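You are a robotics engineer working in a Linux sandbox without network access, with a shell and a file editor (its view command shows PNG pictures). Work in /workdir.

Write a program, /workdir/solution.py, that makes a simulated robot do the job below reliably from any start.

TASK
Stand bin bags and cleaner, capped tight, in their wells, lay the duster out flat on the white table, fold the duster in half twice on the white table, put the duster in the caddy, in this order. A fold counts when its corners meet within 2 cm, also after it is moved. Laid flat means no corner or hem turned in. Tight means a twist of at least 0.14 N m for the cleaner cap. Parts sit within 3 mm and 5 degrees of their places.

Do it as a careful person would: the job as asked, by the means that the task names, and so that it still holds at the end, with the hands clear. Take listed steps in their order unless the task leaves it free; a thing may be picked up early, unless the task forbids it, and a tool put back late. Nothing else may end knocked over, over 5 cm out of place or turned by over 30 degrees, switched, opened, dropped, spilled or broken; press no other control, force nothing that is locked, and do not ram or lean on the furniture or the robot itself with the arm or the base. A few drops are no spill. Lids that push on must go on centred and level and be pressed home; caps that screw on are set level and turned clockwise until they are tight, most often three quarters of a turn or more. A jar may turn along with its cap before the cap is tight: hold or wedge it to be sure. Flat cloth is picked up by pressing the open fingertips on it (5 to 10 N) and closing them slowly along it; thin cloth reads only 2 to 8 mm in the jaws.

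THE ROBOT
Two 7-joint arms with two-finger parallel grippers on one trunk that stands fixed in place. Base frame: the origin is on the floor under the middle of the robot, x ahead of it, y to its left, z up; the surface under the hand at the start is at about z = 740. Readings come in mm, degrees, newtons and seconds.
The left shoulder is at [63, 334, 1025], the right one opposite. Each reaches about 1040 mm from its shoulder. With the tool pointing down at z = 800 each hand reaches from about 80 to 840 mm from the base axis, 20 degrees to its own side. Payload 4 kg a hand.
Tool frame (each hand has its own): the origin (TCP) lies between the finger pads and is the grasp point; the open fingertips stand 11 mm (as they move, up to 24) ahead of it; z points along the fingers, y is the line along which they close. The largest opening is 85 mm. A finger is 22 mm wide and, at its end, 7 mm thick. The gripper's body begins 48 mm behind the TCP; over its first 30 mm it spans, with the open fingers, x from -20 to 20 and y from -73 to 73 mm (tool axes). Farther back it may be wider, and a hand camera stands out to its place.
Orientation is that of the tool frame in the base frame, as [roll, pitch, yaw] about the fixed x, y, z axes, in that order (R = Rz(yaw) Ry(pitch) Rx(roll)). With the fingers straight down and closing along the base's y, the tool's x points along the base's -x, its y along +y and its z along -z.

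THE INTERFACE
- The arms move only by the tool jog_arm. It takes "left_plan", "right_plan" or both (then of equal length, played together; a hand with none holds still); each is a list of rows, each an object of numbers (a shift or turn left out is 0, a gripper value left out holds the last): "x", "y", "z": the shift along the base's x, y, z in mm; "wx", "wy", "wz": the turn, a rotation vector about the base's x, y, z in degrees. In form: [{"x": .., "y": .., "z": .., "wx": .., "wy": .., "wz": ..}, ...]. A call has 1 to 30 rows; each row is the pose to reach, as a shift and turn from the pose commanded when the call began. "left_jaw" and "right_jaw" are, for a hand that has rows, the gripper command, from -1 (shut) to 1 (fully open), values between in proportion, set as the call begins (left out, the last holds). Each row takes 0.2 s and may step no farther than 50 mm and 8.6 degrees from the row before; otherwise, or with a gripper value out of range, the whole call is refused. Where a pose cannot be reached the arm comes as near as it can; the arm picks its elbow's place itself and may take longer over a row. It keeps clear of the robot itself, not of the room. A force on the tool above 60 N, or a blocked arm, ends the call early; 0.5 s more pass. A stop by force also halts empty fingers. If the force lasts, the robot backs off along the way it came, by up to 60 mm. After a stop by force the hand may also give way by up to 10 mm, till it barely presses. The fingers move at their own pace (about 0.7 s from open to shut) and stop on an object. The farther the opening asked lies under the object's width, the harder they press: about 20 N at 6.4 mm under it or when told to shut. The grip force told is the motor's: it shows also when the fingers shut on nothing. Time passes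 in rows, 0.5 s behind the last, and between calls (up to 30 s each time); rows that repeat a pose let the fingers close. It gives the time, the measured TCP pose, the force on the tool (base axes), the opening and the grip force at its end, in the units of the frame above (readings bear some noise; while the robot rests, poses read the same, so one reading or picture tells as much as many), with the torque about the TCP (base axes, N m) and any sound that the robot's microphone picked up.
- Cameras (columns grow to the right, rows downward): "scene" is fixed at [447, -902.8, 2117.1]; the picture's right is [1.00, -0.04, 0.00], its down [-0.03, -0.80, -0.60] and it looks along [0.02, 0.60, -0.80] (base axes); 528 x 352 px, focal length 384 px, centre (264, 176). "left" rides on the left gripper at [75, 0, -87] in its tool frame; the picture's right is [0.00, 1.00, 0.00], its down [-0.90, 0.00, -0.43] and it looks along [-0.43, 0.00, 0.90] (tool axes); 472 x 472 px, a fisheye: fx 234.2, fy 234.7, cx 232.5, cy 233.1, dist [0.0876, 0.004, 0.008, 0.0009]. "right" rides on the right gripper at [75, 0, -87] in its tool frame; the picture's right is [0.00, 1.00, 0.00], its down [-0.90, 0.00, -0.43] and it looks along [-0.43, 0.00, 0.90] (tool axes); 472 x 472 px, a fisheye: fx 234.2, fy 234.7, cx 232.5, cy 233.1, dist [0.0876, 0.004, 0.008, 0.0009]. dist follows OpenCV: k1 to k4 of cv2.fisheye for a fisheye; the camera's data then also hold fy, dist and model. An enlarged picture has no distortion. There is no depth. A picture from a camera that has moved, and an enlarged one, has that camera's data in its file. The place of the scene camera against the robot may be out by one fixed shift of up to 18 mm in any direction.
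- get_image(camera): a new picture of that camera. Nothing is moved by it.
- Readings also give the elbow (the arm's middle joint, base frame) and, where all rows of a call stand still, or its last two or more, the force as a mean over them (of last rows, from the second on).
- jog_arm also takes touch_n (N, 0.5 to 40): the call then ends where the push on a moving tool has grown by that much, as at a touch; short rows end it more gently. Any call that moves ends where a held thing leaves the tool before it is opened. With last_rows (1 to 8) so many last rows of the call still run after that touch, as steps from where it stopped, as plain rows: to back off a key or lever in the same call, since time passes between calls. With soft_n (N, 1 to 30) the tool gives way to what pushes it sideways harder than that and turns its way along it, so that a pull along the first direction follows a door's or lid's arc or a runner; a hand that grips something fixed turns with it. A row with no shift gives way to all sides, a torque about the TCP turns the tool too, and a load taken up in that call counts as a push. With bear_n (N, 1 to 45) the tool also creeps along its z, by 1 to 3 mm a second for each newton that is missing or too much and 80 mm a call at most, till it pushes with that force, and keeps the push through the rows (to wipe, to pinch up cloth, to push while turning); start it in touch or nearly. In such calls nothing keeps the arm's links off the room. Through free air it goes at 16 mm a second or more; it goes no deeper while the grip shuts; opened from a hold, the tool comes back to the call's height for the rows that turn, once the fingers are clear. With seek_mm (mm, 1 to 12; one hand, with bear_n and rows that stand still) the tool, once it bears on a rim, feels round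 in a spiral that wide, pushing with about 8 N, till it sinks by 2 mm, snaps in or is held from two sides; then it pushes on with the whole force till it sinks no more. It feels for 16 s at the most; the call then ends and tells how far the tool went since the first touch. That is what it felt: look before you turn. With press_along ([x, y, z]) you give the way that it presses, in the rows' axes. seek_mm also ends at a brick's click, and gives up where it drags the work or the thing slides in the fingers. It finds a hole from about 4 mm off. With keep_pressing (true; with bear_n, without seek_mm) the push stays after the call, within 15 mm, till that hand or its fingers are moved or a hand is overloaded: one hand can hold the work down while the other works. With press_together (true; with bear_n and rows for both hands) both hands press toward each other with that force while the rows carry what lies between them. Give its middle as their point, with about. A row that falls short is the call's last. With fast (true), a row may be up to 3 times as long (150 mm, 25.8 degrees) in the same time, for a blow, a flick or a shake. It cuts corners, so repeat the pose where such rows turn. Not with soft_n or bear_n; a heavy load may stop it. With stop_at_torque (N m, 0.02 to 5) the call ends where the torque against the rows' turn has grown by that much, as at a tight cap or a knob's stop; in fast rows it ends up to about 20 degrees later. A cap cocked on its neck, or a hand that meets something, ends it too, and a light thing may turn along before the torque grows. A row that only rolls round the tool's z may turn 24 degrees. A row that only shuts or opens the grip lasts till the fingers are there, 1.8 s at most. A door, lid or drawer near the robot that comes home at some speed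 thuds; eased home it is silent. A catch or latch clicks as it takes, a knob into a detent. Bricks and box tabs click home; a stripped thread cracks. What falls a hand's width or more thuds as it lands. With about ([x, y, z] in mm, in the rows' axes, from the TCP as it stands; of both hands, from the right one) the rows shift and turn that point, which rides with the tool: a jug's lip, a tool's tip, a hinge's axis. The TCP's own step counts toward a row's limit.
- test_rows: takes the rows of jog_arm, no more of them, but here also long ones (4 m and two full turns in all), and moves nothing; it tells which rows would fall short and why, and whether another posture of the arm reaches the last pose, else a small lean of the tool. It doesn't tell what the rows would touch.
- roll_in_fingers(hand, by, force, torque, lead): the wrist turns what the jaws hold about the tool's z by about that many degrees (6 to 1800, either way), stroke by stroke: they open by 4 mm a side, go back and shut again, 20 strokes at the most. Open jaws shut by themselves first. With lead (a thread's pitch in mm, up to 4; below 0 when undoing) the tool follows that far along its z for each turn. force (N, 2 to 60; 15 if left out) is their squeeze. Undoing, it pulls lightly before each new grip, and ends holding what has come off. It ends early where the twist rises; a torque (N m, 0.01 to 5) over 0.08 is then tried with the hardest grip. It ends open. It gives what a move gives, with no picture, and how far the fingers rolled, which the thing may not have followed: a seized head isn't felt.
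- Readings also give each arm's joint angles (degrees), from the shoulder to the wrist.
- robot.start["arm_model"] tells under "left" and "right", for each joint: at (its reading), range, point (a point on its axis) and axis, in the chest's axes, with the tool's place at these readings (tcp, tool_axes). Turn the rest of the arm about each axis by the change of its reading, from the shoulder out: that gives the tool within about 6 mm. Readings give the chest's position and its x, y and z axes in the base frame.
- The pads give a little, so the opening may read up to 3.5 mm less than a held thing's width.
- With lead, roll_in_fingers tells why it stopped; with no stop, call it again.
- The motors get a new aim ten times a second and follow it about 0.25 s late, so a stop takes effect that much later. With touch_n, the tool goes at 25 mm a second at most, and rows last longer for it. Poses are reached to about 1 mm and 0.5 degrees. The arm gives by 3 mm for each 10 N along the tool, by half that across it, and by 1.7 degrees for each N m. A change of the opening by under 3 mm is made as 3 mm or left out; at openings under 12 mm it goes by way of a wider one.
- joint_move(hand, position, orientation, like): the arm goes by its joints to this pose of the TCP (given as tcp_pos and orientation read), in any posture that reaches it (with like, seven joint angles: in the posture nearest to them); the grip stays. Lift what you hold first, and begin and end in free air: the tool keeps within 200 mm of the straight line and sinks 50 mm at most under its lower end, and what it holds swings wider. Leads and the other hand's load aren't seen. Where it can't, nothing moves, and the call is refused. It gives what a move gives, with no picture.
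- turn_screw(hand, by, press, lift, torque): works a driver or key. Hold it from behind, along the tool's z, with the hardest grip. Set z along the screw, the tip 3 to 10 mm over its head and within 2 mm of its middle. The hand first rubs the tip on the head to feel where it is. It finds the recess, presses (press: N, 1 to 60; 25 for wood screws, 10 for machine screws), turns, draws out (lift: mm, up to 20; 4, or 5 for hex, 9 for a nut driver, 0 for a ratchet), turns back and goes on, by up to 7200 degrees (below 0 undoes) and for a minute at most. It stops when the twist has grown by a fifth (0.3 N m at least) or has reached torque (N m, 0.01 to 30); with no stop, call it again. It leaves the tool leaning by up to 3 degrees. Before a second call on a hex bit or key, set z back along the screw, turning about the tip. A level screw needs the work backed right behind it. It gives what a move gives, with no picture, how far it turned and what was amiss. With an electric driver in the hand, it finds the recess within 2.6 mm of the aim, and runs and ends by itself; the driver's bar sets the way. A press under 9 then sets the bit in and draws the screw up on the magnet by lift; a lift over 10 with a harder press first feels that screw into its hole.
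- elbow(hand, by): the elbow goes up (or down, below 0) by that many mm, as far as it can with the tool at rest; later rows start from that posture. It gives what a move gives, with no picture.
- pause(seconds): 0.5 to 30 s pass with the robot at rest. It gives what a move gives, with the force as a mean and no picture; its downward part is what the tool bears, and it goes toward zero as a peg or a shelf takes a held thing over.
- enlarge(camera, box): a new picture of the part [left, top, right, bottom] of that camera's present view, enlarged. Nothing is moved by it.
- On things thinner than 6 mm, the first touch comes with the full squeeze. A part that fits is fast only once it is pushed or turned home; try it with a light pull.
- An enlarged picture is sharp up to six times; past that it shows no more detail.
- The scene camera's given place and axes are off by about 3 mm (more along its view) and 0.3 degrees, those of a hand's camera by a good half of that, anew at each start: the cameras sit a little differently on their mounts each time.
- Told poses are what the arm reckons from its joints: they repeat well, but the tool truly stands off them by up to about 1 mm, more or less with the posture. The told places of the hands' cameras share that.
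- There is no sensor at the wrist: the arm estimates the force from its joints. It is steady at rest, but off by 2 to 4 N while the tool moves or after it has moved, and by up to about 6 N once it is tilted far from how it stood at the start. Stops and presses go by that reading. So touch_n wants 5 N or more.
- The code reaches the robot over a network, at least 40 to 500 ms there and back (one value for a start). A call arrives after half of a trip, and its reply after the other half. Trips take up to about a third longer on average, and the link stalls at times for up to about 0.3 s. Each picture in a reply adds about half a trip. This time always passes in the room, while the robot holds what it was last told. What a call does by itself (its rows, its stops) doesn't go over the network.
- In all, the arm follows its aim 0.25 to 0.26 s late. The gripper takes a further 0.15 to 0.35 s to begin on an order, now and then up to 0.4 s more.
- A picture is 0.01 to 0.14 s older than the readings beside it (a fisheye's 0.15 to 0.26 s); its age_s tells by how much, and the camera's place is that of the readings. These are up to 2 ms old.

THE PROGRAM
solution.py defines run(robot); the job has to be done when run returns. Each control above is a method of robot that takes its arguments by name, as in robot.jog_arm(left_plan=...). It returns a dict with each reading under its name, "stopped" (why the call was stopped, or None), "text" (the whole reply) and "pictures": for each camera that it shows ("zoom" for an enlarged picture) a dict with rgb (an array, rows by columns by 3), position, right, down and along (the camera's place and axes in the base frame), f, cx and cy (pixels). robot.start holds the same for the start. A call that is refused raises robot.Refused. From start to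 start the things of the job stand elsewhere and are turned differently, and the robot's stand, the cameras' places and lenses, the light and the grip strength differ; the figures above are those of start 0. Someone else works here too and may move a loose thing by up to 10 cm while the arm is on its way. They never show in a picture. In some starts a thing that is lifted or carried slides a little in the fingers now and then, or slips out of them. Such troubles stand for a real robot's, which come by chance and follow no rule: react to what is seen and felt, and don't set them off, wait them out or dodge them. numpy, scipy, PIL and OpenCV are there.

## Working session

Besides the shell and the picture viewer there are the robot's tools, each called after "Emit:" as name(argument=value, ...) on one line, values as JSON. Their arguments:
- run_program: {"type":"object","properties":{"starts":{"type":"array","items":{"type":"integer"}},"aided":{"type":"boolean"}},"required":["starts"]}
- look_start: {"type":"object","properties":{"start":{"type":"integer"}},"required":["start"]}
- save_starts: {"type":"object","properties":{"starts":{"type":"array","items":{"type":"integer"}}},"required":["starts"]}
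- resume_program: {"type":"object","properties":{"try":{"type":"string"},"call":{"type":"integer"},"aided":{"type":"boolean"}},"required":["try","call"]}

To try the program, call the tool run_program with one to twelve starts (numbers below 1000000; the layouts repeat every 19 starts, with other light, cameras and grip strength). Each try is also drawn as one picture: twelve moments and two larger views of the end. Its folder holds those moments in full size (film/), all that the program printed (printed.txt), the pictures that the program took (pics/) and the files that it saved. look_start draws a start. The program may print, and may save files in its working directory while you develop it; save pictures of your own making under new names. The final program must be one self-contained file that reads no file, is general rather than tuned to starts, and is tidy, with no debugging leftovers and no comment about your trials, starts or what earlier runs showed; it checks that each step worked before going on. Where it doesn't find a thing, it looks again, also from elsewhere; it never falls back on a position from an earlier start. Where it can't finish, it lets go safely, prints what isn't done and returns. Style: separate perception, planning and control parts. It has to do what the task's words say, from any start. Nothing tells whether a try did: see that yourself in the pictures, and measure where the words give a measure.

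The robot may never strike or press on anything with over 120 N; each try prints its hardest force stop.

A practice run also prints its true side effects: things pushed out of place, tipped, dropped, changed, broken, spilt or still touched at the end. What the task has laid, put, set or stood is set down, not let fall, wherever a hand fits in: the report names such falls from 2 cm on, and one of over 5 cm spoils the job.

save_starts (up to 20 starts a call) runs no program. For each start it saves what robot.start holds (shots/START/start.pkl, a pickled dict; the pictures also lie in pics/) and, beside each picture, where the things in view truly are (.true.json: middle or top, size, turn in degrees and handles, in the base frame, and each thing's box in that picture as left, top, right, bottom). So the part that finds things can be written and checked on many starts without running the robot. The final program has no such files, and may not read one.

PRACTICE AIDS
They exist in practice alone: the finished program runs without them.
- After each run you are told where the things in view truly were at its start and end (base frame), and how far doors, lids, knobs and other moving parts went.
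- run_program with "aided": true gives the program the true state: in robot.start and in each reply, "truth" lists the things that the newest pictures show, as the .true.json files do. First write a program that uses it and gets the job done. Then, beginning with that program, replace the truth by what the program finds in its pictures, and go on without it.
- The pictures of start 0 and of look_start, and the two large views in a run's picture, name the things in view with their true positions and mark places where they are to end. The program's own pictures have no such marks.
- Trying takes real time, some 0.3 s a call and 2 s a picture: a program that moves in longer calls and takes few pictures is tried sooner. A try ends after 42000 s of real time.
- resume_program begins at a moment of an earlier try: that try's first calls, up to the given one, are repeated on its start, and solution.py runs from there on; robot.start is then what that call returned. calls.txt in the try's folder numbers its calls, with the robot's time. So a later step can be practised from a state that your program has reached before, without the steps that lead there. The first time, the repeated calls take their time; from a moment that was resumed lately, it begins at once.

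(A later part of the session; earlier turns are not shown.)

```bash
cd /workdir && cat src/i_duster.py src/j_job.py
```

```text
# ----------------------------------------------------------------------
# The duster
# ----------------------------------------------------------------------

ROUNDS = 24
ATTEMPTS = 14
MOST_GAP = 20.0
DUSTER_VIEW, PACK_VIEW = 400.0, 300.0


class ClothHands:
    """Looks at the duster, pinches it and lets it go."""

    def __init__(self, rig, scene):
        self.rig, self.scene = rig, scene
        self.centre = None

    def rest(self, *hands):
        for hand in hands:
            pose = self.rig.pose(hand)
            if norm(pose.point - REST[hand].point) > 20:
                self.rig.insist({hand: pose.at(max(pose.point[2], CLEAR_Z))}, opening=FULLY_OPEN)
                self.rig.unwind(hand, REST[hand])

    def look(self, z=TABLE_Z + 4, distance=DUSTER_VIEW, aside=(0, 0), camera=None):
        """A sharp view of the whole duster from above, `aside` of its middle, by the nearer hand if none is named."""
        rig, table = self.rig, self.scene.table
        spots = [table.low + spot for spot in vec((200, 650), (250, 950), (250, 300), (400, 650))]
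        for _ in range(9):
            hand = camera or ("left" if self.centre[1] > table.low[1] + 760 else "right")
            self.rest(other(hand))
            rig.insist({hand: rig.pose(hand).at(max(rig.point(hand)[2], CLEAR_Z))}, opening=FULLY_OPEN)
            rig.unwind(hand, overhead_pose(hand, at_height(self.centre + aside, z), distance))
            rig.stay([hand], 1)
            outline = ClothView([rig.picture(hand)], (table.low + table.high) / 2, TABLE_SIZE / 2 + 30, z, 2).outline()
            if len(outline) < 100:
                if not spots:
                    break
                self.centre = spots.pop(0)
                continue
            low, high = outline.min(0) - 15, outline.max(0) + 15
            seen_from, self.centre = self.centre, (low + high) / 2
            if norm(self.centre - seen_from) < 80:
                counts = np.ceil((high - low) / 200).astype(int)
                half = (high - low) / counts / 2
                tiles = [rig.close_up(hand, at_height(low + half * (2 * vec(*tile) + 1), z), half + 6)
                         for tile in np.ndindex(*counts)]
                return ClothView(tiles, self.centre, (high - low) / 2, z, 0.7)
        raise Lost("the duster was not found on the table")

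    def hover(self, pinches):
        rig = self.rig
        opening = max(pinch.stack.opening for pinch in pinches.values())
        self.rest(*(hand for hand in HANDS if hand not in pinches))
        ways = {hand: [pinch.start.at(CLEAR_Z), pinch.start.shifted(z=55)] for hand, pinch in pinches.items()}
        if not rig.move(ways, opening=opening, hold=1):
            raise Trouble("the hands did not get over the duster")

    def pinch(self, pinches, force=7):
        """Press the open fingertips on the duster and close them along it, the inner ones staying put."""
        rig = self.rig
        stack = next(iter(pinches.values())).stack
        rig.move({hand: pinch.start for hand, pinch in pinches.items()}, step=20)
        rig.bear(pinches, force)
        for share in (0.66, 0.33, 0):
            width = stack.ridge + (stack.opening - stack.ridge) * share
            self._slide(pinches, width, width if share else 0, force)
        rig.move({hand: rig.pose(hand).shifted(*pinch.inward * 4, 12) for hand, pinch in pinches.items()}, step=12)
        self.check_hold(pinches)

    def _slide(self, pinches, width, opening, force, shares=(0.15, 0.6, 1)):
        goals = {}
        for hand, pinch in pinches.items():
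            now, was = self.rig.pose(hand), self.rig.opening(hand)
            rise = was / 2 * math.sin(math.radians(now.lean @ pinch.inward))
            inner_tip_z = now.backed(-tips_ahead(was)).point[2] + rise
            goals[hand] = [now.toward(pinch.pose(width, inner_tip_z), share) for share in shares]
        self.rig.move(goals, opening=opening, bear_n=force, press_along=[0, 0, -1])

    def check_hold(self, hands):
        if min(self.rig.opening(hand) for hand in hands) < 1.8:
            raise Trouble("the duster is not between the fingers")

    def carry(self, ways, step):
        arrived = self.rig.move(ways, step=step, hold=1)
        self.check_hold(ways)
        if not arrived:
            raise Trouble("the duster could not be carried all the way")

    def release(self, outward, stack, opening, force=5):
        """Pin the duster under one finger of each hand while the other one opens `outward`."""
        rig = self.rig
        rig.bear(outward, force)
        pins = {}
        for hand, way in outward.items():
            pose = rig.pose(hand)
            tips = pose.backed(-tips_ahead(0)).point[:2]
            pins[hand] = Pinch(hand, tips - way * rig.opening(hand) / 2, -way, pose.yaw, stack,
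                               tilt=pose.lean @ left_of(-way))
        for width in np.linspace(stack.ridge, opening, 4)[1:]:
            self._slide(pins, width, width, force, shares=(0, 0.5, 1))
        rig.move({hand: rig.pose(hand).shifted(z=15) for hand in outward}, step=8)
        rig.insist({hand: rig.pose(hand).shifted(z=60) for hand in outward}, step=20)

    def slip_out(self, opening, way):
        """Open the left hand a little and draw it level out from under what it held."""
        rig = self.rig
        rig.move({"left": rig.pose("left").shifted(z=7)}, opening=opening, hold=2)
        rig.insist({"left": rig.pose("left").shifted(*way, 7)}, step=9)
        rig.insist({"left": rig.pose("left").shifted(*way * 0.4, 90)})

    def stroke(self, strokes, layers, opening, yaws, turn=0.0, step=14):
        """Press the fingertips on the duster and slide them along, given as {hand: (place, shift)}."""
        rig = self.rig

        def over(hand, share, z):
            place, shift = strokes[hand]
            return tips_pose(hand, at_height(place + shift * share, z), yaws[hand] + turn * share, opening=opening)

        self.rest(*(hand for hand in HANDS if hand not in strokes))
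        rig.insist({hand: [rig.pose(hand).at(CLEAR_Z), over(hand, 0, CLEAR_Z), over(hand, 0, TABLE_Z + 55)]
                    for hand in strokes}, opening=opening)
        rig.move({hand: over(hand, 0, TABLE_Z + 3 + 4 * layers) for hand in strokes}, step=10)
        rig.bear(strokes, 5.5)
        heights = {hand: rig.pose(hand).backed(-tips_ahead(opening)).point[2] for hand in strokes}
        rig.move({hand: [over(hand, share, z) for share in (0.03, 0.25, 0.5, 0.75, 0.97, 1)]
                  for hand, z in heights.items()}, step=step, bear_n=5.5, press_along=[0, 0, -1])
        rig.insist({hand: [rig.pose(hand).shifted(z=rise) for rise in (15, 100)] for hand in strokes}, step=[8, 40])

    def clamp(self, grip, opening, thickness, overreach=0):
        """Bring the left hand level round an overhanging edge and shut it; tell whether it holds all layers."""
        rig, inward = self.rig, unit(grip.lean)
        around = grip.shifted(*inward * overreach, -6)
        before = around.shifted(*inward * -62)
        self.rest("right")
        rig.move({"left": [replace(before.shifted(z=130), lean=grip.lean * 0.6), before.shifted(z=60), before]},
                 opening=opening, hold=1)
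        if rig.move({"left": around}, step=12, hold=1, touch_n=10):
            rig.move({"left": around.toward(grip, 0.8)}, opening=0.55 * opening, hold=2)
            rig.move({"left": grip}, opening=0, hold=3)
            if thickness[0] < rig.opening("left") < thickness[1]:
                return True
            rig.stay(["left"], 2, opening=0.55 * opening)
        rig.insist({"left": before})
        return False

    def let_go(self):
        """Set down whatever the hands still hold of the duster, and take them away."""
        rig = self.rig
        for hand in HANDS:
            pose = rig.pose(hand)
            if 1 < rig.opening(hand) < 25 and pose.point[2] > TABLE_Z + 60:
                over_caddy = self.scene.caddy.gap(pose.point) < 40
                rig.move({hand: pose.at(TABLE_Z + (85 if over_caddy else 50))}, step=25)
        for hand in HANDS:
            if rig.opening(hand) < 25:
                rig.stay([hand], 2, opening=50)
        self.rest(*HANDS)


class Folding:
    """Lays the duster out flat, folds it twice and puts it in the caddy's tray."""

    def __init__(self, rig, scene):
        self.rig, self.scene = rig, scene
        self.hands = ClothHands(rig, scene)
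        self.chance = np.random.default_rng(0)

    def fold_and_stow(self):
        """Do all of it, and begin anew with laying out as long as a step fails or the corners do not meet.

        Early attempts must keep a margin for what the pictures cannot show; the last one is stowed in any case.
        """
        self.hands.centre = flat_middle(self.scene.table, self.scene.caddy) + vec(60, 280)
        for left in reversed(range(ATTEMPTS)):
            limit = MOST_GAP - min(left / 2, 4)
            try:
                corners = self.lay_flat()
                self.match_cameras(corners)
                strip = self.fold_first(self.smooth(corners))
                if left:
                    self.check_gap(strip.gap_of_pairs(), limit - 3, "after the first fold")
                pack = self.fold_second(strip)
                if left:
                    self.check_gap(pack.gap_of_four(*FAR_RIGHT), MOST_GAP - 1, "after the second fold")
                self.check_gap(self.put_in_tray(pack).gap_of_four(*NEAR_LEFT), limit, "in the caddy")
                return
            except Trouble as trouble:
                if not left or isinstance(trouble, Lost):
                    raise
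                print(f"Trouble: {trouble}.")
                self.hands.let_go()

    @staticmethod
    def check_gap(gap, limit, when):
        if gap > limit:
            raise Trouble(f"the duster's corners lie about {gap:.0f} mm apart {when}")
        print(f"The duster's corners meet within about {gap:.0f} mm {when}.")

    # Laying out

    def lay_flat(self):
        """Shake the duster out till it lies flat where it can be folded; return its corners."""
        table, caddy = self.scene.table, self.scene.caddy
        middle = flat_middle(table, caddy)
        area = stalls = 0
        for _ in range(ROUNDS):
            view = self.hands.look()
            corners = view.flat_corners()
            if corners is not None and self._foldable(corners, middle):
                return corners
            stalls = stalls + 1 if abs(view.area - area) < 0.02 * DUSTER_SIDE ** 2 else 0
            area, least_turn = view.area, (0, 0, 45, 0, 45, 180)[stalls % 6]
            try:
                if spread := plan_spread(view.hem_runs(), table, caddy, self.chance, least_turn):
                    self._spread(spread, middle)
                elif trail := plan_trail(view, table, caddy, self.chance):
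                    self._trail(*trail, middle)
                elif pinch := tray_pinch(view, caddy):
                    self._fetch(pinch, middle)
                else:
                    raise Trouble("no edge of the duster is within reach")
            except Trouble as trouble:
                print(f"Trouble: {trouble}.")
                self.hands.let_go()
        raise Trouble("the duster did not come to lie flat")

    def _foldable(self, corners, middle):
        return (norm(corners.mean(0) - middle) < 40 and abs(heading(corners[1] - corners[0])) < 12
                and self.scene.caddy.gap(corners).min() > 25 and self.scene.table.holds(corners, 4).all())

    def _spread(self, spread, middle):
        hands = self.hands
        hands.hover(spread.pinches)
        hands.pinch(spread.pinches)
        hands.carry(spread.ways(middle), step=[30] + [40] * 5 + [25] * 4)
        hands.centre = middle
        hands.release({hand: vec(-spread.side, 0) for hand in HANDS}, SINGLE, 60)

    def _trail(self, pinch, turn, middle):
        hands = self.hands
        hands.hover({"left": pinch})
        hands.pinch({"left": pinch})
        hands.carry({"left": trail_way(pinch, turn, middle)}, step=[30, 45, 45, 30, 25])
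        hands.centre = middle + vec(-20, 70)
        hands.release({"left": -direction(heading(pinch.inward) + turn)}, SINGLE, 60)

    def _fetch(self, pinch, middle):
        hands = self.hands
        hands.hover({"right": pinch})
        hands.pinch({"right": pinch})
        hands.carry({"right": fetch_way(pinch, middle)}, step=25)
        hands.centre = middle
        hands.let_go()

    def match_cameras(self, corners):
        """Once: make the left camera see the flat duster as the right one does, then measure the table with it."""
        rig, scene = self.rig, self.scene
        if rig.camera_error["left"].any():
            return
        seen = self.hands.look(camera="left").flat_corners(least_area=0.9)
        if seen is not None:
            scale = norm(seen - seen.mean(0)) / norm(corners - corners.mean(0))
            rig.correct_camera("left", DUSTER_VIEW, scale, (seen - corners).mean(0))
            scene.measure_left_edge(strip_edge(scene.table, scene.caddy)[0] - 40)

    def smooth(self, corners):
        """Pull the flat duster taut from corner to corner; return where its corners then are."""
        for strokes in smoothing_strokes(corners):
            yaws = {hand: yaw_closing_along(hand, place, left_of(shift)) for hand, (place, shift) in strokes.items()}
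            self.hands.stroke(strokes, 1, 20, yaws, step=3)
        corners = self.hands.look().flat_corners(least_area=0.93)
        if corners is None:
            raise Trouble("the duster does not lie flat after smoothing")
        return corners

    # Folding

    def fold_first(self, corners):
        """Lift the duster by its middle line and lay it down double; return the strip that this makes."""
        hands, pinches = self.hands, ridge_pinches(corners)
        edge = strip_edge(self.scene.table, self.scene.caddy)
        hands.hover(pinches)
        hands.pinch(pinches)
        hands.carry(ridge_ways(pinches, edge), step=[25, 25] + [18] * 6)
        hands.centre = edge - vec(DUSTER_SIDE / 4, 0)
        hands.release({hand: vec(-1, 0) for hand in HANDS}, RIDGE, 50)
        return self.inspect(2)

    def fold_second(self, strip):
        """Take the strip's left end at the table's edge and turn it over onto the right one."""
        hands, length = self.hands, strip.length
        for inset in (52, 64, 42):
            strip = self._draw_to_left_edge(strip, length)
            grip, *arch = flip_way(strip, length, self.scene.table, inset)
            if hands.clamp(grip, 70, (4.5, 12), overreach=16):
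                break
            strip = self.inspect(2)
        else:
            raise Trouble("the left hand did not close on the duster's overhanging end")
        hands.carry({"left": arch}, step=25)
        hands.centre = strip.middle - strip.left * DUSTER_SIDE / 4
        hands.slip_out(26, unit(arch[-1].lean) * -47)
        return self.inspect(4, corner=FAR_RIGHT)

    def _draw_to_left_edge(self, strip, length):
        """Slide the strip till its left end overhangs; that end may droop, so the right one is watched."""
        hands = self.hands
        for _ in range(4):
            shift = vec(0, self.scene.table.high[1] + END_OVERHANG - length - strip.corner(1, -1)[1])
            if abs(shift[1]) < 5:
                return strip
            place = strip.middle + strip.left * (88 if shift[1] > 0 else -60)
            hands.stroke({"left": (place, shift)}, 2, 70, {"left": 270.0})
            hands.centre = strip.middle + shift
            strip = self.inspect(2)
        raise Trouble("the duster did not slide to the table's left edge")

    def inspect(self, layers, floor_z=TABLE_Z, corner=(0, 0)):
        """Look at the duster from above its middle or a corner, and check the shape that so many layers give it."""
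        distance = DUSTER_VIEW if layers == 2 else PACK_VIEW
        folded = Folded(self.hands.look(floor_z + 4 * layers, distance, corner * vec(55, 72)))
        if np.abs(folded.size - 8 - DUSTER_SIDE * vec(0.5, 2 / layers)).max() > 24:
            raise Trouble(f"the duster does not lie in {layers} even layers")
        return folded

    # Into the tray

    def put_in_tray(self, pack):
        """Take the pack by its four corners at the table's edge and lay it in the tray."""
        hands, scene = self.hands, self.scene
        pack = self._turn_round(pack)
        scene.locate_caddy()
        for inset in (36, 44, 30):
            pack = self._slide_to_near_edge(pack)
            place = vec(scene.table.low[0] - 17, pack.corner(-1, 1)[1] - inset)
            if hands.clamp(clamp_pose(at_height(place, TABLE_Z + 9), 68), 76, (7.3, 20)):
                break
            pack = self.inspect(4)
        else:
            raise Trouble("the left hand did not close on the folded duster's corners")
        hands.carry({"left": tray_way(place, scene.caddy)}, step=[20] * 4 + [35, 20] + [15] * 5)
        hands.centre = scene.caddy.tray
        hands.slip_out(36, unit(self.rig.pose("left").lean) * -52)
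        return self.inspect(4, CADDY_FLOOR_Z, NEAR_LEFT)

    def _turn_round(self, pack):
        """Turn the pack half round on the table, so that its open corner comes to the near left."""
        goal = overhang_place(self.scene.table) + vec(0, -DUSTER_SIDE / 4)
        goal[0] = max(self.scene.table.low[0] + 125, 400)
        self.hands.stroke({"left": (pack.middle, goal - pack.middle)}, 4, 70, {"left": 270.0}, turn=-180 - pack.skew)
        self.hands.centre = goal
        return self.inspect(4)

    def _slide_to_near_edge(self, pack):
        hands = self.hands
        goal = overhang_place(self.scene.table) + pack.size * vec(0.5, -0.5)
        depth = pack.size[0]
        for _ in range(4):
            shift = goal - pack.middle - vec(pack.size[0] - depth, 0) / 2
            if abs(shift[0]) < 7 and abs(shift[1]) < 20 and abs(pack.skew) < 6:
                return pack
            hands.stroke({"left": (pack.middle, shift)}, 4, 60, {"left": 180.0}, turn=-pack.skew)
            hands.centre = goal
            pack = self.inspect(4)
        raise Trouble("the folded duster did not slide to the table's near edge")


# ======================================================================
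# The job
# ======================================================================

def look_round(rig, scene):
    for hand in HANDS:
        rig.unwind(hand, REST[hand])
    scene.locate_table()
    scene.locate_caddy()
    scene.calibrate_camera()
    scene.survey([ROLL, BOTTLE, CAP])


def look_back(stowing):
    stowing.check_well(ROLL, SMALL_WELL)
    stowing.check_well(CAPPED, LARGE_WELL)


def run(robot):
    rig = Rig(robot)
    scene = Scene(rig)
    stowing, folding = Stowing(rig, scene), Folding(rig, scene)
    steps = {
        "find the things": lambda: look_round(rig, scene),
        "stand the bin bags in their well": lambda: stowing.persist(stowing.stand_in_well, ROLL, SMALL_WELL),
        "cap the cleaner tight": lambda: stowing.persist(stowing.cap_cleaner),
        "stand the cleaner in its well": lambda: stowing.persist(stowing.stand_in_well, CAPPED, LARGE_WELL),
        "lay the duster out, fold it twice and put it in the caddy": folding.fold_and_stow,
        "see that bin bags and cleaner still stand in their wells": lambda: look_back(stowing),
    }
    for done, (name, step) in enumerate(steps.items()):
        try:
            step()
        except Exception as trouble:
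            print(f"Stopped, since {trouble}. Not done: {'; '.join(list(steps)[done:])}.")
            break
        print(f"Done: {name}.")
    try:
        folding.hands.let_go()
    except Trouble as trouble:
        print(f"The hands are not clear, since {trouble}.")
```

```bash
cd /workdir && cat src/a_geometry.py src/b_vision.py
```

```text
"""Pack the cleaning caddy: bin bags, capped cleaner, and the duster laid out and folded twice.

Parts: geometry, perception (pictures to places), planning (places to poses),
control (poses to robot calls) and the job itself.  Lengths are mm, angles degrees.
"""
import math
from dataclasses import dataclass, field, replace
from functools import cached_property
from itertools import product

import cv2
import numpy as np
from scipy import ndimage, optimize, signal
from scipy.spatial.transform import Rotation

# ======================================================================
# Geometry
# ======================================================================

HANDS = ("left", "right")
TABLE_Z = 740.0
TABLE_SIZE = np.array([580.0, 1200.0])
FINGERS_DOWN = np.diag([-1.0, 1.0, -1.0])
PIXEL_SHIFT = -0.5


def vec(*values):
    return np.array(values, float)


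def at_height(point, z):
    return vec(point[0], point[1], z)


def norm(v):
    return float(np.linalg.norm(v))


def unit(v):
    return np.asarray(v, float) / max(norm(v), 1e-9)


def heading(v):
    return math.degrees(math.atan2(v[1], v[0]))


def direction(angle):
    return vec(math.cos(math.radians(angle)), math.sin(math.radians(angle)))


def wrap(angle, period=360.0):
    return (angle + period / 2) % period - period / 2


def cross2(a, b):
    return a[0] * b[1] - a[1] * b[0]


def left_of(v):
    return vec(-v[1], v[0])


def turn_matrix(rotvec):
    return Rotation.from_rotvec(rotvec, degrees=True).as_matrix()


def turn_between(start, end):
    return Rotation.from_matrix(end @ start.T).as_rotvec(degrees=True)


@dataclass
class Pose:
    """A tool pose: fingers down, turned by `yaw`, their tips then swung out by `lean` (x, y)."""
    point: np.ndarray
    yaw: float
    lean: np.ndarray = field(default_factory=lambda: np.zeros(2))

    @property
    def axes(self):
        swing = turn_matrix([self.lean[1], -self.lean[0], 0.0])
        return swing @ turn_matrix([0.0, 0.0, self.yaw]) @ FINGERS_DOWN

    def shifted(self, x=0.0, y=0.0, z=0.0):
        return replace(self, point=self.point + vec(x, y, z))

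    def at(self, z):
        return replace(self, point=at_height(self.point, z))

    def backed(self, distance):
        return replace(self, point=self.point - self.axes[:, 2] * distance)

    def toward(self, other, share):
        return Pose(self.point + (other.point - self.point) * share,
                    self.yaw + (other.yaw - self.yaw) * share,
                    self.lean + (other.lean - self.lean) * share)

    @staticmethod
    def from_axes(point, axes, yaw_near):
        along = axes[:, 2]
        lean = unit(along[:2]) * math.degrees(math.acos(np.clip(-along[2], -1, 1)))
        level = turn_matrix([-lean[1], lean[0], 0.0]) @ axes
        return Pose(point, yaw_near + wrap(heading(level[:, 1]) - 90 - yaw_near), lean)


class Camera:
    """Projection of one picture, pinhole or fisheye."""

    def __init__(self, data):
        self.rgb = data.get("rgb")
        self.position = np.asarray(data["position"], float)
        self.axes = np.array([data["right"], data["down"], data["along"]], float)
        self.focal = vec(data["f"], data.get("fy", data["f"]))
        self.centre = vec(data["cx"], data["cy"])
        self.dist = np.asarray(data["dist"], float) if data.get("model") == "fisheye" else None

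    def _fisheye_radius(self, angle):
        return angle * (1 + sum(k * angle ** (2 * i + 2) for i, k in enumerate(self.dist)))

    def project(self, points):
        local = (np.asarray(points, float) - self.position) @ self.axes.T
        if self.dist is None:
            scale = 1 / np.maximum(local[..., 2], 1e-6)
        else:
            radius = np.hypot(local[..., 0], local[..., 1]) + 1e-9
            scale = self._fisheye_radius(np.arctan2(radius, local[..., 2])) / radius
        return self.centre + self.focal * local[..., :2] * scale[..., None] + PIXEL_SHIFT

    def slide(self, point, z):
        """The place at height z that lies on the same line of sight as `point`."""
        ray = np.asarray(point, float) - self.position
        return self.position + ray * ((z - self.position[2]) / ray[..., 2:3])


# ======================================================================
# Perception
# ======================================================================

class TopView:
    """Pictures from one viewpoint, redrawn as seen from straight above on the level z.

    Rows run along x and columns along y; later pictures cover earlier ones.
    """

    def __init__(self, cameras, centre, half, z, step):
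        self.camera, self.z, self.step = cameras[0], z, step
        half = np.broadcast_to(np.asarray(half, float), 2)
        self.origin = np.asarray(centre, float)[:2] - half
        rows, columns = np.mgrid[:int(2 * half[0] / step), :int(2 * half[1] / step)]
        self.places = np.dstack([self.origin[0] + rows * step, self.origin[1] + columns * step,
                                 np.full(rows.shape, z)])
        self.rgb = np.ones(rows.shape + (3,), np.float32)
        self.seen = np.zeros(rows.shape, bool)
        for camera in cameras:
            pixels = camera.project(self.places).astype(np.float32)
            last = vec(*camera.rgb.shape[1::-1]) - 1
            margin = np.minimum(pixels, last - pixels).min(-1)
            share = np.where(self.seen, np.clip((margin - 2) / 12, 0, 1), margin > 0)[..., None]
            drawn = cv2.remap(camera.rgb.astype(np.float32), pixels[..., 0], pixels[..., 1], cv2.INTER_CUBIC,
                              borderMode=cv2.BORDER_REPLICATE)
            self.rgb += (share * (drawn.clip(1, 255) - self.rgb)).astype(np.float32)
            self.seen |= margin > 0

    def place(self, cell):
        return self.origin + np.asarray(cell, float) * self.step

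    def cell(self, place):
        return (np.asarray(place, float)[..., :2] - self.origin) / self.step

    def sample(self, image, places):
        cells = np.moveaxis(self.cell(places), -1, 0)
        return ndimage.map_coordinates(np.asarray(image, np.float32), cells, order=1, mode="nearest")

    def disc(self, diameter):
        size = int(diameter / self.step) | 1
        return cv2.getStructuringElement(cv2.MORPH_ELLIPSE, (size, size))

    def morph(self, image, operation, diameter):
        if image.dtype == bool:
            return cv2.morphologyEx(image.astype(np.uint8), operation, self.disc(diameter)) > 0
        return cv2.morphologyEx(image, operation, self.disc(diameter))

    def blur(self, image, sigma):
        return cv2.GaussianBlur(np.asarray(image, np.float32), (0, 0), sigma / self.step)

    def outline_of(self, mask):
        contours, _ = cv2.findContours(mask.astype(np.uint8), cv2.RETR_EXTERNAL, cv2.CHAIN_APPROX_NONE)
        return self.place(max(contours, key=len)[:, 0, ::-1]) if contours else np.zeros((0, 2))


def largest_patch(mask):
    labels, count = ndimage.label(mask)
    if not count:
        return mask
    return ndimage.binary_fill_holes(labels == 1 + np.argmax(np.bincount(labels.ravel())[1:]))


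def colour_gains(rgb):
    """The factors that take out the colour cast which the brightest grey parts of a picture show."""
    pixels = rgb.reshape(-1, 3)[::7].astype(float)
    grey = pixels[pixels.min(1) > 0.7 * pixels.max(1)]
    white = grey[grey.sum(1) >= np.percentile(grey.sum(1), 70)].mean(0)
    return (white.mean() / white).astype(np.float32)


def ramp(values, low, high):
    return np.clip((values - low) / (high - low), 0, 1)


def colour_shares(rgb):
    """How much each pixel is of the caddy's blue, of the cleaner's teal, and black."""
    red, green, blue = np.moveaxis(rgb.astype(np.float32), -1, 0)
    blueness = ramp(np.minimum(blue - red, 2.5 * (blue - green)) / (blue + 10), 0.12, 0.24)
    teal = ramp((green - red) / (green + 10), 0.05, 0.2) * ramp((green - blue) / (green + 10), 0.0, 0.05)
    teal *= ramp((blue - red) / (green + 10), -0.02, 0.04)
    black = ramp(green / np.percentile(green, 85), 0.6, 0.4) * (1 - blueness) * (1 - teal)
    return {"blue": blueness, "teal": teal, "black": black}


# ----------------------------------------------------------------------
# Table and caddy
# ----------------------------------------------------------------------

@dataclass
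class Table:
    """The white table's top, from its near right corner `low` to its far left corner `high`."""
    low: np.ndarray
    high: np.ndarray

    def holds(self, places, margin=0.0):
        places = np.asarray(places)[..., :2]
        return ((places > self.low + margin) & (places < self.high - margin)).all(-1)

    @property
    def with_neighbour(self):
        """The top together with the nearest strip of the table to its right, onto which a thing can roll."""
        return Table(self.low - vec(0, 90), self.high)


def find_table(camera):
    """The table, from a picture of its near and left edges; None if they do not show."""
    view = TopView([camera], (370, 400), (230, 400), TABLE_Z, 2.0)
    light = np.log(view.blur(view.rgb.mean(-1), 1.5) + 10)
    grey = view.blur(view.rgb[..., 2], 2) > 0.7 * view.blur(view.rgb[..., 1], 2) - 3
    usable = view.morph(view.seen & grey, cv2.MORPH_ERODE, 16)
    usable[:6] = usable[-6:] = usable[:, :6] = usable[:, -6:] = False

    def edges(light, usable, sign):
        light = ndimage.uniform_filter1d(light, 7, axis=1)
        rise = np.roll(light, -1, axis=0) - np.roll(light, 1, axis=0)
        step = rise - (np.roll(rise, 4, axis=0) + np.roll(rise, -4, axis=0)) / 2
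        sharp = np.tanh(np.minimum(np.abs(rise), np.abs(step)) / 0.04) * usable * np.where(rise * sign > 0, 1, 0.55)
        share = sharp.sum(1) / np.maximum(usable.sum(1), 0.6 * usable.shape[1])
        rising = np.where(share > 0.62, (np.abs(rise) * usable).sum(1), 0)
        return np.flatnonzero((rising > 0) & (rising == ndimage.maximum_filter1d(rising, 21)))

    middle = slice(0, int(view.cell(vec(0, 480))[1]))
    near = edges(light[:, middle], usable[:, middle], 1)
    if not len(near):
        return None
    top = slice(near[-1] + 5, near[-1] + 130)
    left = edges(light[top].T, usable[top].T, -1)
    left = left[left > middle.stop]
    if not len(left):
        return None
    corner = view.place((near[-1], left[0]))
    return Table(corner - vec(0, TABLE_SIZE[1]), corner + vec(TABLE_SIZE[0], 0))


def find_left_edge(camera, near):
    """The y of the table's left edge, from a close view of it from straight above."""
    view = TopView([camera], near, (70, 10), TABLE_Z, 0.5)
    rise = np.abs(np.gradient(np.log(view.blur(view.rgb.mean(-1), 1) + 10), axis=1))
    return view.place((0, np.median(rise, axis=0).argmax()))[1]


CADDY_SIZE = vec(220, 300)
TRAY_SIDE = 214.0
CADDY_RIM_Z = TABLE_Z + 30
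WELL_RIM_Z = TABLE_Z + 45
CADDY_FLOOR_Z = TABLE_Z + 4


@dataclass
class Caddy:
    """The caddy's middle, the way from its wells to its tray, and how large it showed against its true size."""
    middle: np.ndarray
    to_tray: np.ndarray
    scale: float

    def place(self, across, along):
        return self.middle + vec(self.to_tray[1], -self.to_tray[0]) * across + self.to_tray * along

    def _offsets(self, places, origin):
        offset = np.asarray(places)[..., :2] - origin
        return np.abs(np.stack([offset @ left_of(self.to_tray), offset @ self.to_tray], -1))

    def gap(self, places):
        """How far the places lie outside the caddy's walls."""
        return np.linalg.norm(np.maximum(self._offsets(places, self.middle) - CADDY_SIZE / 2, 0), axis=-1)

    def room(self, places):
        """How far the places lie from the walls, outside the caddy or in its tray."""
        return np.maximum(self.gap(places), TRAY_SIDE / 2 - self._offsets(places, self.tray).max(-1))

    @property
    def tray(self):
        return self.place(0, 40)


def blue_patch(cameras, table):
    """The outline of the largest blue patch over the table, at the height of the caddy's rim."""
    view = TopView(cameras, (table.low + table.high) / 2, TABLE_SIZE / 2, CADDY_RIM_Z, 1.5)
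    mask = view.morph((colour_shares(view.rgb)["blue"] > 0.5) & view.seen, cv2.MORPH_OPEN, 4)
    outline = view.outline_of(largest_patch(view.morph(mask, cv2.MORPH_CLOSE, 12)))
    return outline if len(outline) > 200 else None


def fit_caddy(outline):
    """The caddy, if the outline is that of its whole rim; the wells are taken to be to the right."""
    middle, sides, angle = cv2.minAreaRect(outline.astype(np.float32))
    size = np.sort(sides) + 1.25
    scale = size.sum() / CADDY_SIZE.sum()
    if abs(scale - 1) > 0.055 or np.abs(size / scale - CADDY_SIZE).max() > 4:
        return None
    lengthwise = direction(angle + (90 if sides[1] > sides[0] else 0))
    return Caddy(vec(*middle), lengthwise * np.sign(lengthwise[1]), float(scale))


# ----------------------------------------------------------------------
# Round things
# ----------------------------------------------------------------------

@dataclass(frozen=True)
class Round:
    """A round thing.

    `rims` are the radii of the circles on its top, whose edge has the colour `top`, if any.
    Its side has the colour `side` at the `marked` heights and not at the `plain` ones.
    """
    name: str
    radius: float
    height: float
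    rims: tuple
    top: str
    side: str = ""
    marked: tuple = ()
    plain: tuple = ()


ROLL = Round("bin bag roll", 18.0, 120.0, (17.8,), "black", "black", (8, 30, 53, 97, 113), (66, 84))
BOTTLE = Round("cleaner bottle", 25.0, 140.0, (3.5, 11.5, 12.5), "", "teal", (51, 96.5), (20, 36, 112))
CAP = Round("cleaner cap", 17.0, 21.0, (17.0,), "teal", "teal", (4, 17))
CAPPED = replace(BOTTLE, name="capped cleaner", height=147.0, rims=CAP.rims, top=CAP.top)
SMALL_WELL = Round("small well", 23.0, 45.0, (20.8, 22.6), "blue")
LARGE_WELL = Round("large well", 30.0, 45.0, (25.8, 28.0, 29.9), "blue")
WELL_PLACES = {SMALL_WELL: (-56, -112), LARGE_WELL: (52, -112)}


class SideView:
    """One picture's colours, for asking where on the table a round thing shows."""

    def __init__(self, camera, table):
        self.camera, self.table = camera, table.with_neighbour
        self.shares = colour_shares(camera.rgb)

    def _sample(self, colour, points, against_table):
        pixels = self.camera.project(points)
        share = ndimage.map_coordinates(self.shares[colour], np.moveaxis(pixels[..., ::-1], -1, 0), order=1)
        if colour == "black" and against_table:
            share *= self.table.holds(self.camera.slide(points, TABLE_Z), 3)
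        return share

    def match(self, thing, feet, axis):
        """From 0 to 1, how like the thing the picture is where it would run from `feet` along `axis`.

        In the caddy its side mirrors the blue, so its top alone counts too, though for less.
        """
        front = self.camera.position - feet
        front -= np.outer(front @ axis, axis)
        front /= np.linalg.norm(front, axis=1, keepdims=True) + 1e-9
        side = np.cross(axis, front)

        def share(height, offsets, against_table=True):
            return np.mean([self._sample(thing.side, feet + axis * height + front * ahead + side * aside,
                                         against_table) for ahead, aside in offsets], axis=0)

        def facing(height):
            return share(height, [direction(angle) * thing.radius for angle in (-50, -17, 17, 50)],
                         against_table=height * axis[2] < 20)

        beside = [(0, -thing.radius - 7), (0, thing.radius + 7)]
        marks = [facing(height) - 0.7 * share(height, beside) for height in thing.marked]
        plain = np.mean([facing(height) for height in thing.plain or (-6, thing.height + 6)], axis=0)
        top_alone = 0
        if thing.top and axis[2]:
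            top = share(thing.height, product((-10, 0, 10), repeat=2))
            behind = share(thing.height, [(-thing.radius - 7, 0)])
            top_alone = top - behind - share(thing.height, beside)
            if thing is CAP:
                marks, plain = marks + [top], behind + share(0, [(thing.radius + 7, 0)])
        return np.maximum((np.min(marks, axis=0) + np.mean(marks, axis=0)) / 2 - 0.6 * plain, 0.45 * top_alone)


def level_axes(angles):
    return [np.append(direction(angle), 0) for angle in angles]


def likely_places(views, thing, low, high, axes=((0, 0, 1),), step=3.0):
    """(match, middle, axis) of the places between two corners that look most like the thing."""
    grid = np.mgrid[low[0]:high[0]:step, low[1]:high[1]:step].reshape(2, -1).T
    found = []
    for axis in np.asarray(axes, float):
        height = thing.height / 2 if axis[2] else thing.radius
        middles = np.column_stack([grid, np.full(len(grid), TABLE_Z + height)])
        matches = np.array([view.match(thing, middles - axis * thing.height / 2, axis) for view in views])
        match = (np.sort(matches, axis=0)[-2:].mean(0)).clip(0)
        for _ in range(3):
            best = match.argmax()
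            found.append((float(match[best]), middles[best], axis))
            match[np.linalg.norm(grid - grid[best], axis=1) < 30] = 0
    return sorted(found, key=lambda place: -place[0])


def circles(middle, radii):
    return middle + np.array([direction(angle) for angle in range(0, 360, 10)]) * radii[:, None, None]


def find_rims(camera, thing, near, reach):
    """The middle of the thing's top within `reach` of `near`, and from 0 to 1 how clearly it shows."""
    outer = max(thing.rims) + 2
    view = TopView([camera], near, reach + outer, near[2], 0.25)
    slope_x, slope_y = np.gradient(np.log(view.blur(view.rgb[..., 0], 0.3) + 10))
    slope = (slope_x + 1j * slope_y) * view.seen
    edges = slope ** 2 / (np.abs(slope) ** 2 + 0.007 ** 2)
    half = int(outer / view.step)
    x, y = np.mgrid[-half:half + 1, -half:half + 1] * view.step
    within = np.linalg.norm(view.places[..., :2] - near[:2], axis=-1) <= reach

    def scores(scale):
        rings = sum(np.exp(-0.5 * ((np.hypot(x, y) - radius * scale) / 0.25) ** 2) for radius in thing.rims)
        return within * signal.fftconvolve(edges, rings / rings.sum() * np.exp(-2j * np.arctan2(y, x)), "same").real

    score = max(map(scores, np.linspace(0.965, 1.035, 7)), key=np.max)
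    peak = np.unravel_index(score.argmax(), score.shape)
    if score[peak] <= 0:
        return near, 0.0
    labels, _ = ndimage.label(score > 0.85 * score[peak])
    middle = view.place(ndimage.center_of_mass(score * (labels == labels[peak])))
    rims = circles(middle, max(thing.rims) - vec(0.4, 0.9, 1.4))
    shares = {colour: view.sample(share, rims).mean(1).max() for colour, share in colour_shares(view.rgb).items()}
    fits = shares[thing.top] > 0.4 if thing.top else shares["blue"] + shares["teal"] < 0.4
    return at_height(middle, near[2]), float(score[peak] * fits)


def shows_hollow(camera, top):
    """Whether the cap, seen from straight above, shows the ring of its inner wall instead of a plain top."""
    view = TopView([camera], top, CAP.radius, top[2], 0.25)
    light = view.sample(view.blur(view.rgb.mean(-1), 0.4), circles(top[:2], np.arange(8, 15.1, 0.5)))
    return np.percentile(light.min(0) / light.max(0), 75) < 0.72
```

```bash
cd /workdir && cat src/c_cloth_vision.py src/g_control.py
```

```text
# ----------------------------------------------------------------------
# The duster
# ----------------------------------------------------------------------

DUSTER_SIDE = 292.0
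EVEN_STRIP = DUSTER_SIDE + 3
LOST_IN_FOLD = 5.5
RUN_STEP = 2.0
FAR_RIGHT, NEAR_LEFT = (1, -1), (-1, 1)


@dataclass
class Corner:
    """A corner of the duster: its tip and the headings of its two hems."""
    tip: np.ndarray
    hems: tuple

    @property
    def inward(self):
        return unit(direction(self.hems[0]) + direction(self.hems[1]))


class Folded:
    """The folded duster, taken as a rectangle whose sides run about ahead and about to the left."""

    def __init__(self, view):
        self.view, self.outline = view, view.outline()
        self.skew = wrap(cv2.minAreaRect(self.outline.astype(np.float32))[2], 90)
        self.ahead, self.left = direction(self.skew), direction(self.skew + 90)
        self.size = vec(np.ptp(self.outline @ self.ahead), np.ptp(self.outline @ self.left))
        self.middle = np.mean([self.corner(*signs) for signs in product((1, -1), repeat=2)], axis=0)
        self.length = (self.corner(1, 1) - self.corner(1, -1)) @ self.left

    def corner(self, far, left):
        """Where the far (1) or near (-1) side and the left (1) or right (-1) side meet."""
        x, y = self.outline @ self.ahead * far, self.outline @ self.left * left
        behind, within = x.max() - x, y.max() - y
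        across = x[(behind < 40) & (within > 15) & (within < 60)]
        along = y[(within < 40) & (behind > 15) & (behind < 70)]
        return (self.ahead * far * np.median(np.append(across, x.max()))
                + self.left * left * np.median(np.append(along, y.max())))

    def tips(self, far, left):
        """The tips of the layers that show at that corner, the uppermost one first."""
        return self.view.corner_tips(self.corner(far, left), self.ahead * far + self.left * left)

    def gap_of_pairs(self):
        """After the first fold: how far the two corners at an end of the far side lie apart."""
        across = max(np.ptp(self.tips(1, left) @ self.ahead) for left in (1, -1))
        return math.hypot(self.length - EVEN_STRIP, across)

    def gap_of_four(self, far, left):
        """After the second fold: how far the four corners stacked there lie apart.

        The lowest one is hidden.  It ends the same hem as the uppermost one, so that hem's length tells its place.
        """
        tips, fold, out = self.tips(far, left), self.corner(far, -left), self.left * left
        uppermost = (tips[0] - fold) @ out
        lowest = DUSTER_SIDE - LOST_IN_FOLD - uppermost
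        open_side = self.outline[(tips[0] - self.outline) @ self.ahead * far < 28]
        return math.hypot(((open_side - fold) @ out).max() - min(uppermost, lowest), np.ptp(tips @ self.ahead))


class ClothView(TopView):
    """The duster's green, its dark hem and its outline in a top view."""

    def __init__(self, cameras, centre, half, z, step):
        super().__init__(cameras, centre, half, z, step)
        red, green, blue = np.moveaxis(self.blur(self.rgb, 0.7), -1, 0)
        tint = (green - np.maximum(red, blue)) / (green + 8)
        self.green = (tint > 0.13) & (red > blue - 0.12 * green) & self.seen
        self.green = self.morph(self.green, cv2.MORPH_OPEN, 3)
        around = self.morph(green, cv2.MORPH_CLOSE, 9)
        darkness = (around - green) / (around + 4)
        greyness = np.clip((0.42 - tint) / 0.2, 0, 1)
        near_green = self.morph(self.green, cv2.MORPH_DILATE, 13)
        self.hem = np.clip((darkness - 0.12) / 0.25, 0, 1) * greyness * near_green * self.seen
        self.mask = largest_patch(self.morph(self.green | (self.hem > 0.5), cv2.MORPH_CLOSE, 5))

    @property
    def area(self):
        return self.mask.sum() * self.step ** 2

    def outline(self):
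        return resampled(self.outline_of(self.mask), RUN_STEP)

    @cached_property
    def corners(self):
        """The places where two hems end in a right angle round green cloth, the clearest first."""
        seeds = self.place(np.argwhere((self.hem > 0.4) & self.morph(self.mask, cv2.MORPH_DILATE, 7)))
        if not len(seeds):
            return []
        headings = np.arange(0, 360, 6)
        spokes = np.array([direction(a) for a in headings])

        def along(image, radii):
            return self.sample(image, seeds[:, None, None] + spokes[None, :, None] * radii[:, None])

        hem = self.blur(self.morph(self.hem, cv2.MORPH_DILATE, 2), 0.6)
        stretches = along(hem, np.linspace(3, 19, 9)).reshape(len(seeds), -1, 3, 3).mean(-1)
        arm = 0.5 * (stretches.min(-1) + stretches.mean(-1))
        onward = np.roll(along(hem, np.linspace(6, 14, 4)).mean(-1), len(headings) // 2, axis=1)
        fill = along(self.green & (self.hem < 0.3), np.linspace(8, 16, 3)).mean(-1)
        best = np.full(len(seeds), -1.0)
        best_hems = np.zeros((len(seeds), 2))
        for gap in range(10, 21):
            inside = np.mean([np.roll(fill, -k, axis=1) for k in range(4, gap - 3)], axis=0)
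            score = (np.minimum(arm, np.roll(arm, -gap, axis=1)) * inside
                     - 0.5 * np.maximum(onward, np.roll(onward, -gap, axis=1))
                     - 0.25 * ((gap - 15) / 5) ** 2)
            first = score.argmax(1)
            better = score.max(1) > best
            best[better] = score.max(1)[better]
            best_hems[better] = np.stack([headings[first], headings[first] + 6 * gap], 1)[better]
        found = []
        for i in np.argsort(-best):
            if best[i] < 0.5:
                break
            if all(norm(seeds[i] - other.tip[:2]) > 6 for other in found):
                found.append(Corner(at_height(seeds[i], self.z), tuple(best_hems[i])))
        return found

    def corners_near(self, place, inward, reach):
        """The tips of the clear corners within `reach` of the place that open toward `inward`."""
        return [corner.tip[:2] for corner in self.corners
                if norm(corner.tip[:2] - place[:2]) < reach and corner.inward @ unit(inward) > 0.8]

    def flat_corners(self, least_area=0.96):
        """The four corners, anticlockwise from the near right one, if the duster lies flat; else None."""
        outline = self.outline()
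        if self.area < least_area * DUSTER_SIDE ** 2 or sum(map(len, self.hem_runs())) < 0.94 * len(outline):
            return None
        turn = wrap(cv2.minAreaRect(outline.astype(np.float32))[2], 90)
        corners = []
        for inward in (direction(turn + angle) for angle in (45, 135, -135, -45)):
            corners += self.corners_near(outline[np.argmin(outline @ inward)], inward, 10)[:1]
        sides = np.linalg.norm(np.roll(corners, 1, axis=0) - corners, axis=-1)
        return np.array(corners) if len(corners) == 4 and np.abs(sides - DUSTER_SIDE).max() < 14 else None

    def corner_tips(self, near, outward):
        """Of the corners stacked near there: the uppermost one's tip, and the tips that stand out most."""
        faces = self.morph(self.green & (self.hem < 0.3) & self.mask, cv2.MORPH_OPEN, 2.5)
        tips = []
        for region, turn in ((largest_patch(faces), 0), (faces, -28), (faces, 0), (faces, 28)):
            places = self.place(np.argwhere(region))
            nearness = np.maximum(np.linalg.norm(places - near, axis=1) - 55, 0)
            reach = places @ direction(heading(outward) + turn) - 2 * nearness
            tips.append(places[reach > reach.max() - 0.7].mean(0) + unit(outward) * 4)
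        return np.array(tips)

    def hem_runs(self):
        """The stretches of hem that lie on the outline without a kink, each with the cloth on its left."""
        outline = self.outline()
        if len(outline) < 60:
            return []
        outline = ndimage.gaussian_filter1d(outline, 1.5, axis=0, mode="wrap")
        ahead, behind = np.roll(outline, -6, axis=0) - outline, outline - np.roll(outline, 6, axis=0)
        bend = np.abs(np.arctan2(cross2(behind.T, ahead.T), (behind * ahead).sum(1)))
        kink = (bend > math.radians(38)) & (bend == ndimage.maximum_filter1d(bend, 9, mode="wrap"))
        dark = self.sample(self.morph(self.hem, cv2.MORPH_DILATE, 7), outline)
        hem = ndimage.median_filter(dark, 7, mode="wrap") > 0.4
        breaks = np.flatnonzero(kink | ~hem)
        if not len(breaks):
            return []
        twice = np.vstack([outline, outline])
        ends = np.append(breaks[1:], breaks[0] + len(outline))
        return sorted((twice[start:end + 1] for start, end in zip(breaks, ends) if end - start > 15),
                      key=len, reverse=True)


def resampled(loop, step):
    """The closed line, anticlockwise, with its points `step` apart."""
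    if len(loop) < 3:
        return loop
    if cv2.contourArea(loop.astype(np.float32), oriented=True) < 0:
        loop = loop[::-1]
    loop = ndimage.gaussian_filter1d(loop, 1.5, axis=0, mode="wrap")
    loop = np.vstack([loop, loop[:1]])
    lengths = np.append(0, np.cumsum(np.linalg.norm(np.diff(loop, axis=0), axis=1)))
    return np.column_stack([np.interp(np.arange(0, lengths[-1], step), lengths, part) for part in loop.T])


# ======================================================================
# Control
# ======================================================================

FULLY_OPEN = 85.0
MOST_ROWS = 30


class Trouble(Exception):
    """A step did not work; the message says what was seen or felt."""


class Lost(Trouble):
    """A thing shows in none of the looks for it."""


class Rig:
    """The robot's two hands and their cameras, moved and aimed in the base frame."""

    def __init__(self, robot):
        self.robot = robot
        self.reading = dict(robot.start)
        self.lenses = {}
        self.gains = {}
        self.camera_error = {hand: np.zeros(3) for hand in HANDS}

    def call(self, name, **arguments):
        try:
            reply = getattr(self.robot, name)(**arguments)
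        except self.robot.Refused as refusal:
            raise Trouble(f"the robot refused {name} ({refusal})") from refusal
        self.reading.update(reply)
        return reply

    # Readings

    def point(self, hand):
        return vec(*self.reading[hand + "_tcp_pos"])

    def axes(self, hand):
        return Rotation.from_euler("xyz", self.reading[hand + "_orientation"], degrees=True).as_matrix()

    def pose(self, hand):
        last_joint = self.reading[hand + "_joint angles"][6] * (-1 if hand == "left" else 1)
        return Pose.from_axes(self.point(hand), self.axes(hand), easy_yaw(hand, self.point(hand)) + last_joint)

    def opening(self, hand):
        return self.reading[hand + "_opening"]

    def force(self, hand):
        return vec(*self.reading[hand + "_wrist_force"])

    def twist(self, hand):
        return self.reading[hand + "_ft_torque"][2]

    # Moves

    @staticmethod
    def _jaws(hands, opening):
        if opening is None:
            return {}
        return {hand + "_jaw": float(np.clip(2 * opening / FULLY_OPEN - 1, -1, 1)) for hand in hands}

    @staticmethod
    def _row(base, pose):
        values = (*(pose.point - base.point), *turn_between(base.axes, pose.axes))
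        return {key: round(float(value), 3) for key, value in zip(("x", "y", "z", "wx", "wy", "wz"), values)}

    def move(self, goals, step=45.0, opening=None, hold=0, **options):
        """Take each hand through its goals, `step` mm a row; tell whether nothing cut the move short."""
        goals = {hand: way if isinstance(way, list) else [way] for hand, way in goals.items()}
        legs = max(len(way) for way in goals.values())
        rows = plan_rows({hand: self.pose(hand) for hand in goals}, goals, np.broadcast_to(step, legs))
        rows = {hand: poses + poses[-1:] * hold for hand, poses in rows.items()}
        for first in range(0, max(map(len, rows.values())) - 1, MOST_ROWS):
            plans = {hand + "_plan": [self._row(poses[first], pose)
                                      for pose in poses[first + 1:first + 1 + MOST_ROWS]]
                     for hand, poses in rows.items()}
            reply = self.call("jog_arm", **plans, **self._jaws(goals, opening), **options)
            if reply["stopped"] or "out of reach" in reply["text"]:
                return False
        return True

    def insist(self, goals, **options):
        """Move, and go on if cloth that slides off the fingers has ended the call."""
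        return self.move(goals, **options) or self.move(goals, **options)

    def aim(self, hand, pose):
        """Go to the pose, and correct what is left of the arm's error."""
        pose = within_reach(hand, pose)
        for _ in range(3):
            self.move({hand: pose})
            if norm(self.point(hand) - pose.point) < 0.4 and norm(turn_between(self.axes(hand), pose.axes)) < 0.25:
                return

    def travel(self, hand, pose, height, **options):
        """Go to the pose by way of at least that height."""
        now = self.pose(hand)
        return self.move({hand: [now.at(max(now.point[2], height)), pose.at(max(pose.point[2], height)), pose]},
                         **options)

    def stay(self, hands, rows, opening=None, **options):
        plans = {hand + "_plan": [{"z": 0.0}] * rows for hand in hands}
        return self.call("jog_arm", **plans, **self._jaws(hands, opening), **options)

    def bear(self, hands, force):
        """Creep down till each hand presses with about that force and sinks no more."""
        for _ in range(6):
            heights = {hand: self.point(hand)[2] for hand in hands}
            self.stay(hands, 4, bear_n=force, press_along=[0, 0, -1])
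            if all(self.force(hand)[2] > force - 3 and self.point(hand)[2] > z - 1.5 for hand, z in heights.items()):
                return

    def roll(self, hand, angle, **options):
        """Turn the hand about the upright, anticlockwise seen from above."""
        steps = math.ceil(abs(angle) / (10 if options else 20))
        rows = [{"wz": angle * (step + 1) / steps} for step in range(steps)]
        return self.call("jog_arm", **{hand + "_plan": rows + rows[-1:]}, **options)

    def unwind(self, hand, pose):
        """Go to the pose: by the joints, with the elbow up and the wrist untwisted, or else straight."""
        side = -1 if hand == "left" else 1
        like = [side * heading(outward(hand, pose.point)), 20, 0, 85, 0, 75,
                side * (pose.yaw - easy_yaw(hand, pose.point))]
        orientation = Rotation.from_matrix(pose.axes).as_euler("xyz", degrees=True)
        try:
            self.call("joint_move", hand=hand, position=pose.point.tolist(), orientation=orientation.tolist(),
                      like=[float(angle) for angle in like])
        except Trouble:
            self.move({hand: pose})

    # Pictures

    def picture(self, hand):
        data = self.call("get_image", camera=hand)["pictures"][hand]
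        to_tool = self.axes(hand).T
        self.lenses[hand] = (data, to_tool @ (data["position"] - self.point(hand)),
                             {key: to_tool @ data[key] for key in ("right", "down", "along")})
        if hand not in self.gains:
            self.gains[hand] = colour_gains(data["rgb"])
        return self._camera(hand, data)

    def _camera(self, hand, data):
        return Camera({**data, "rgb": data["rgb"] * self.gains[hand],
                       "position": data["position"] - self.axes(hand) @ self.camera_error[hand]})

    def correct_camera(self, hand, distance, scale, shift=(0, 0)):
        """Allow for the camera's showing things shifted and `scale` times their size from that far above."""
        self.camera_error[hand] += self.axes(hand).T @ vec(*shift, distance * (1 - 1 / scale))

    def close_up(self, hand, centre, half):
        """An enlarged picture of the level square round `centre`, as far as it is in view."""
        if hand not in self.lenses:
            self.picture(hand)
        data, mount, axes = self.lenses[hand]
        tool = self.axes(hand)
        lens = Camera({**data, "position": self.point(hand) + tool @ mount,
                       **{key: tool @ axis for key, axis in axes.items()}})
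        square = vec((1, 1, 0), (1, -1, 0), (-1, 1, 0), (-1, -1, 0), (1, 0, 0), (-1, 0, 0), (0, 1, 0), (0, -1, 0))
        pixels = lens.project(centre + square * np.append(np.broadcast_to(half, 2), 0))
        size = vec(*lens.rgb.shape[1::-1])
        low = np.clip(pixels.min(0), 20, size - 36)
        high = np.clip(pixels.max(0), low + 16, size - 20)
        return self.enlarged(hand, [int(low[0]), int(low[1]), math.ceil(high[0]), math.ceil(high[1])])

    def enlarged(self, hand, box):
        if hand not in self.lenses:
            self.picture(hand)
        return self._camera(hand, self.call("enlarge", camera=hand, box=box)["pictures"]["zoom"])
```

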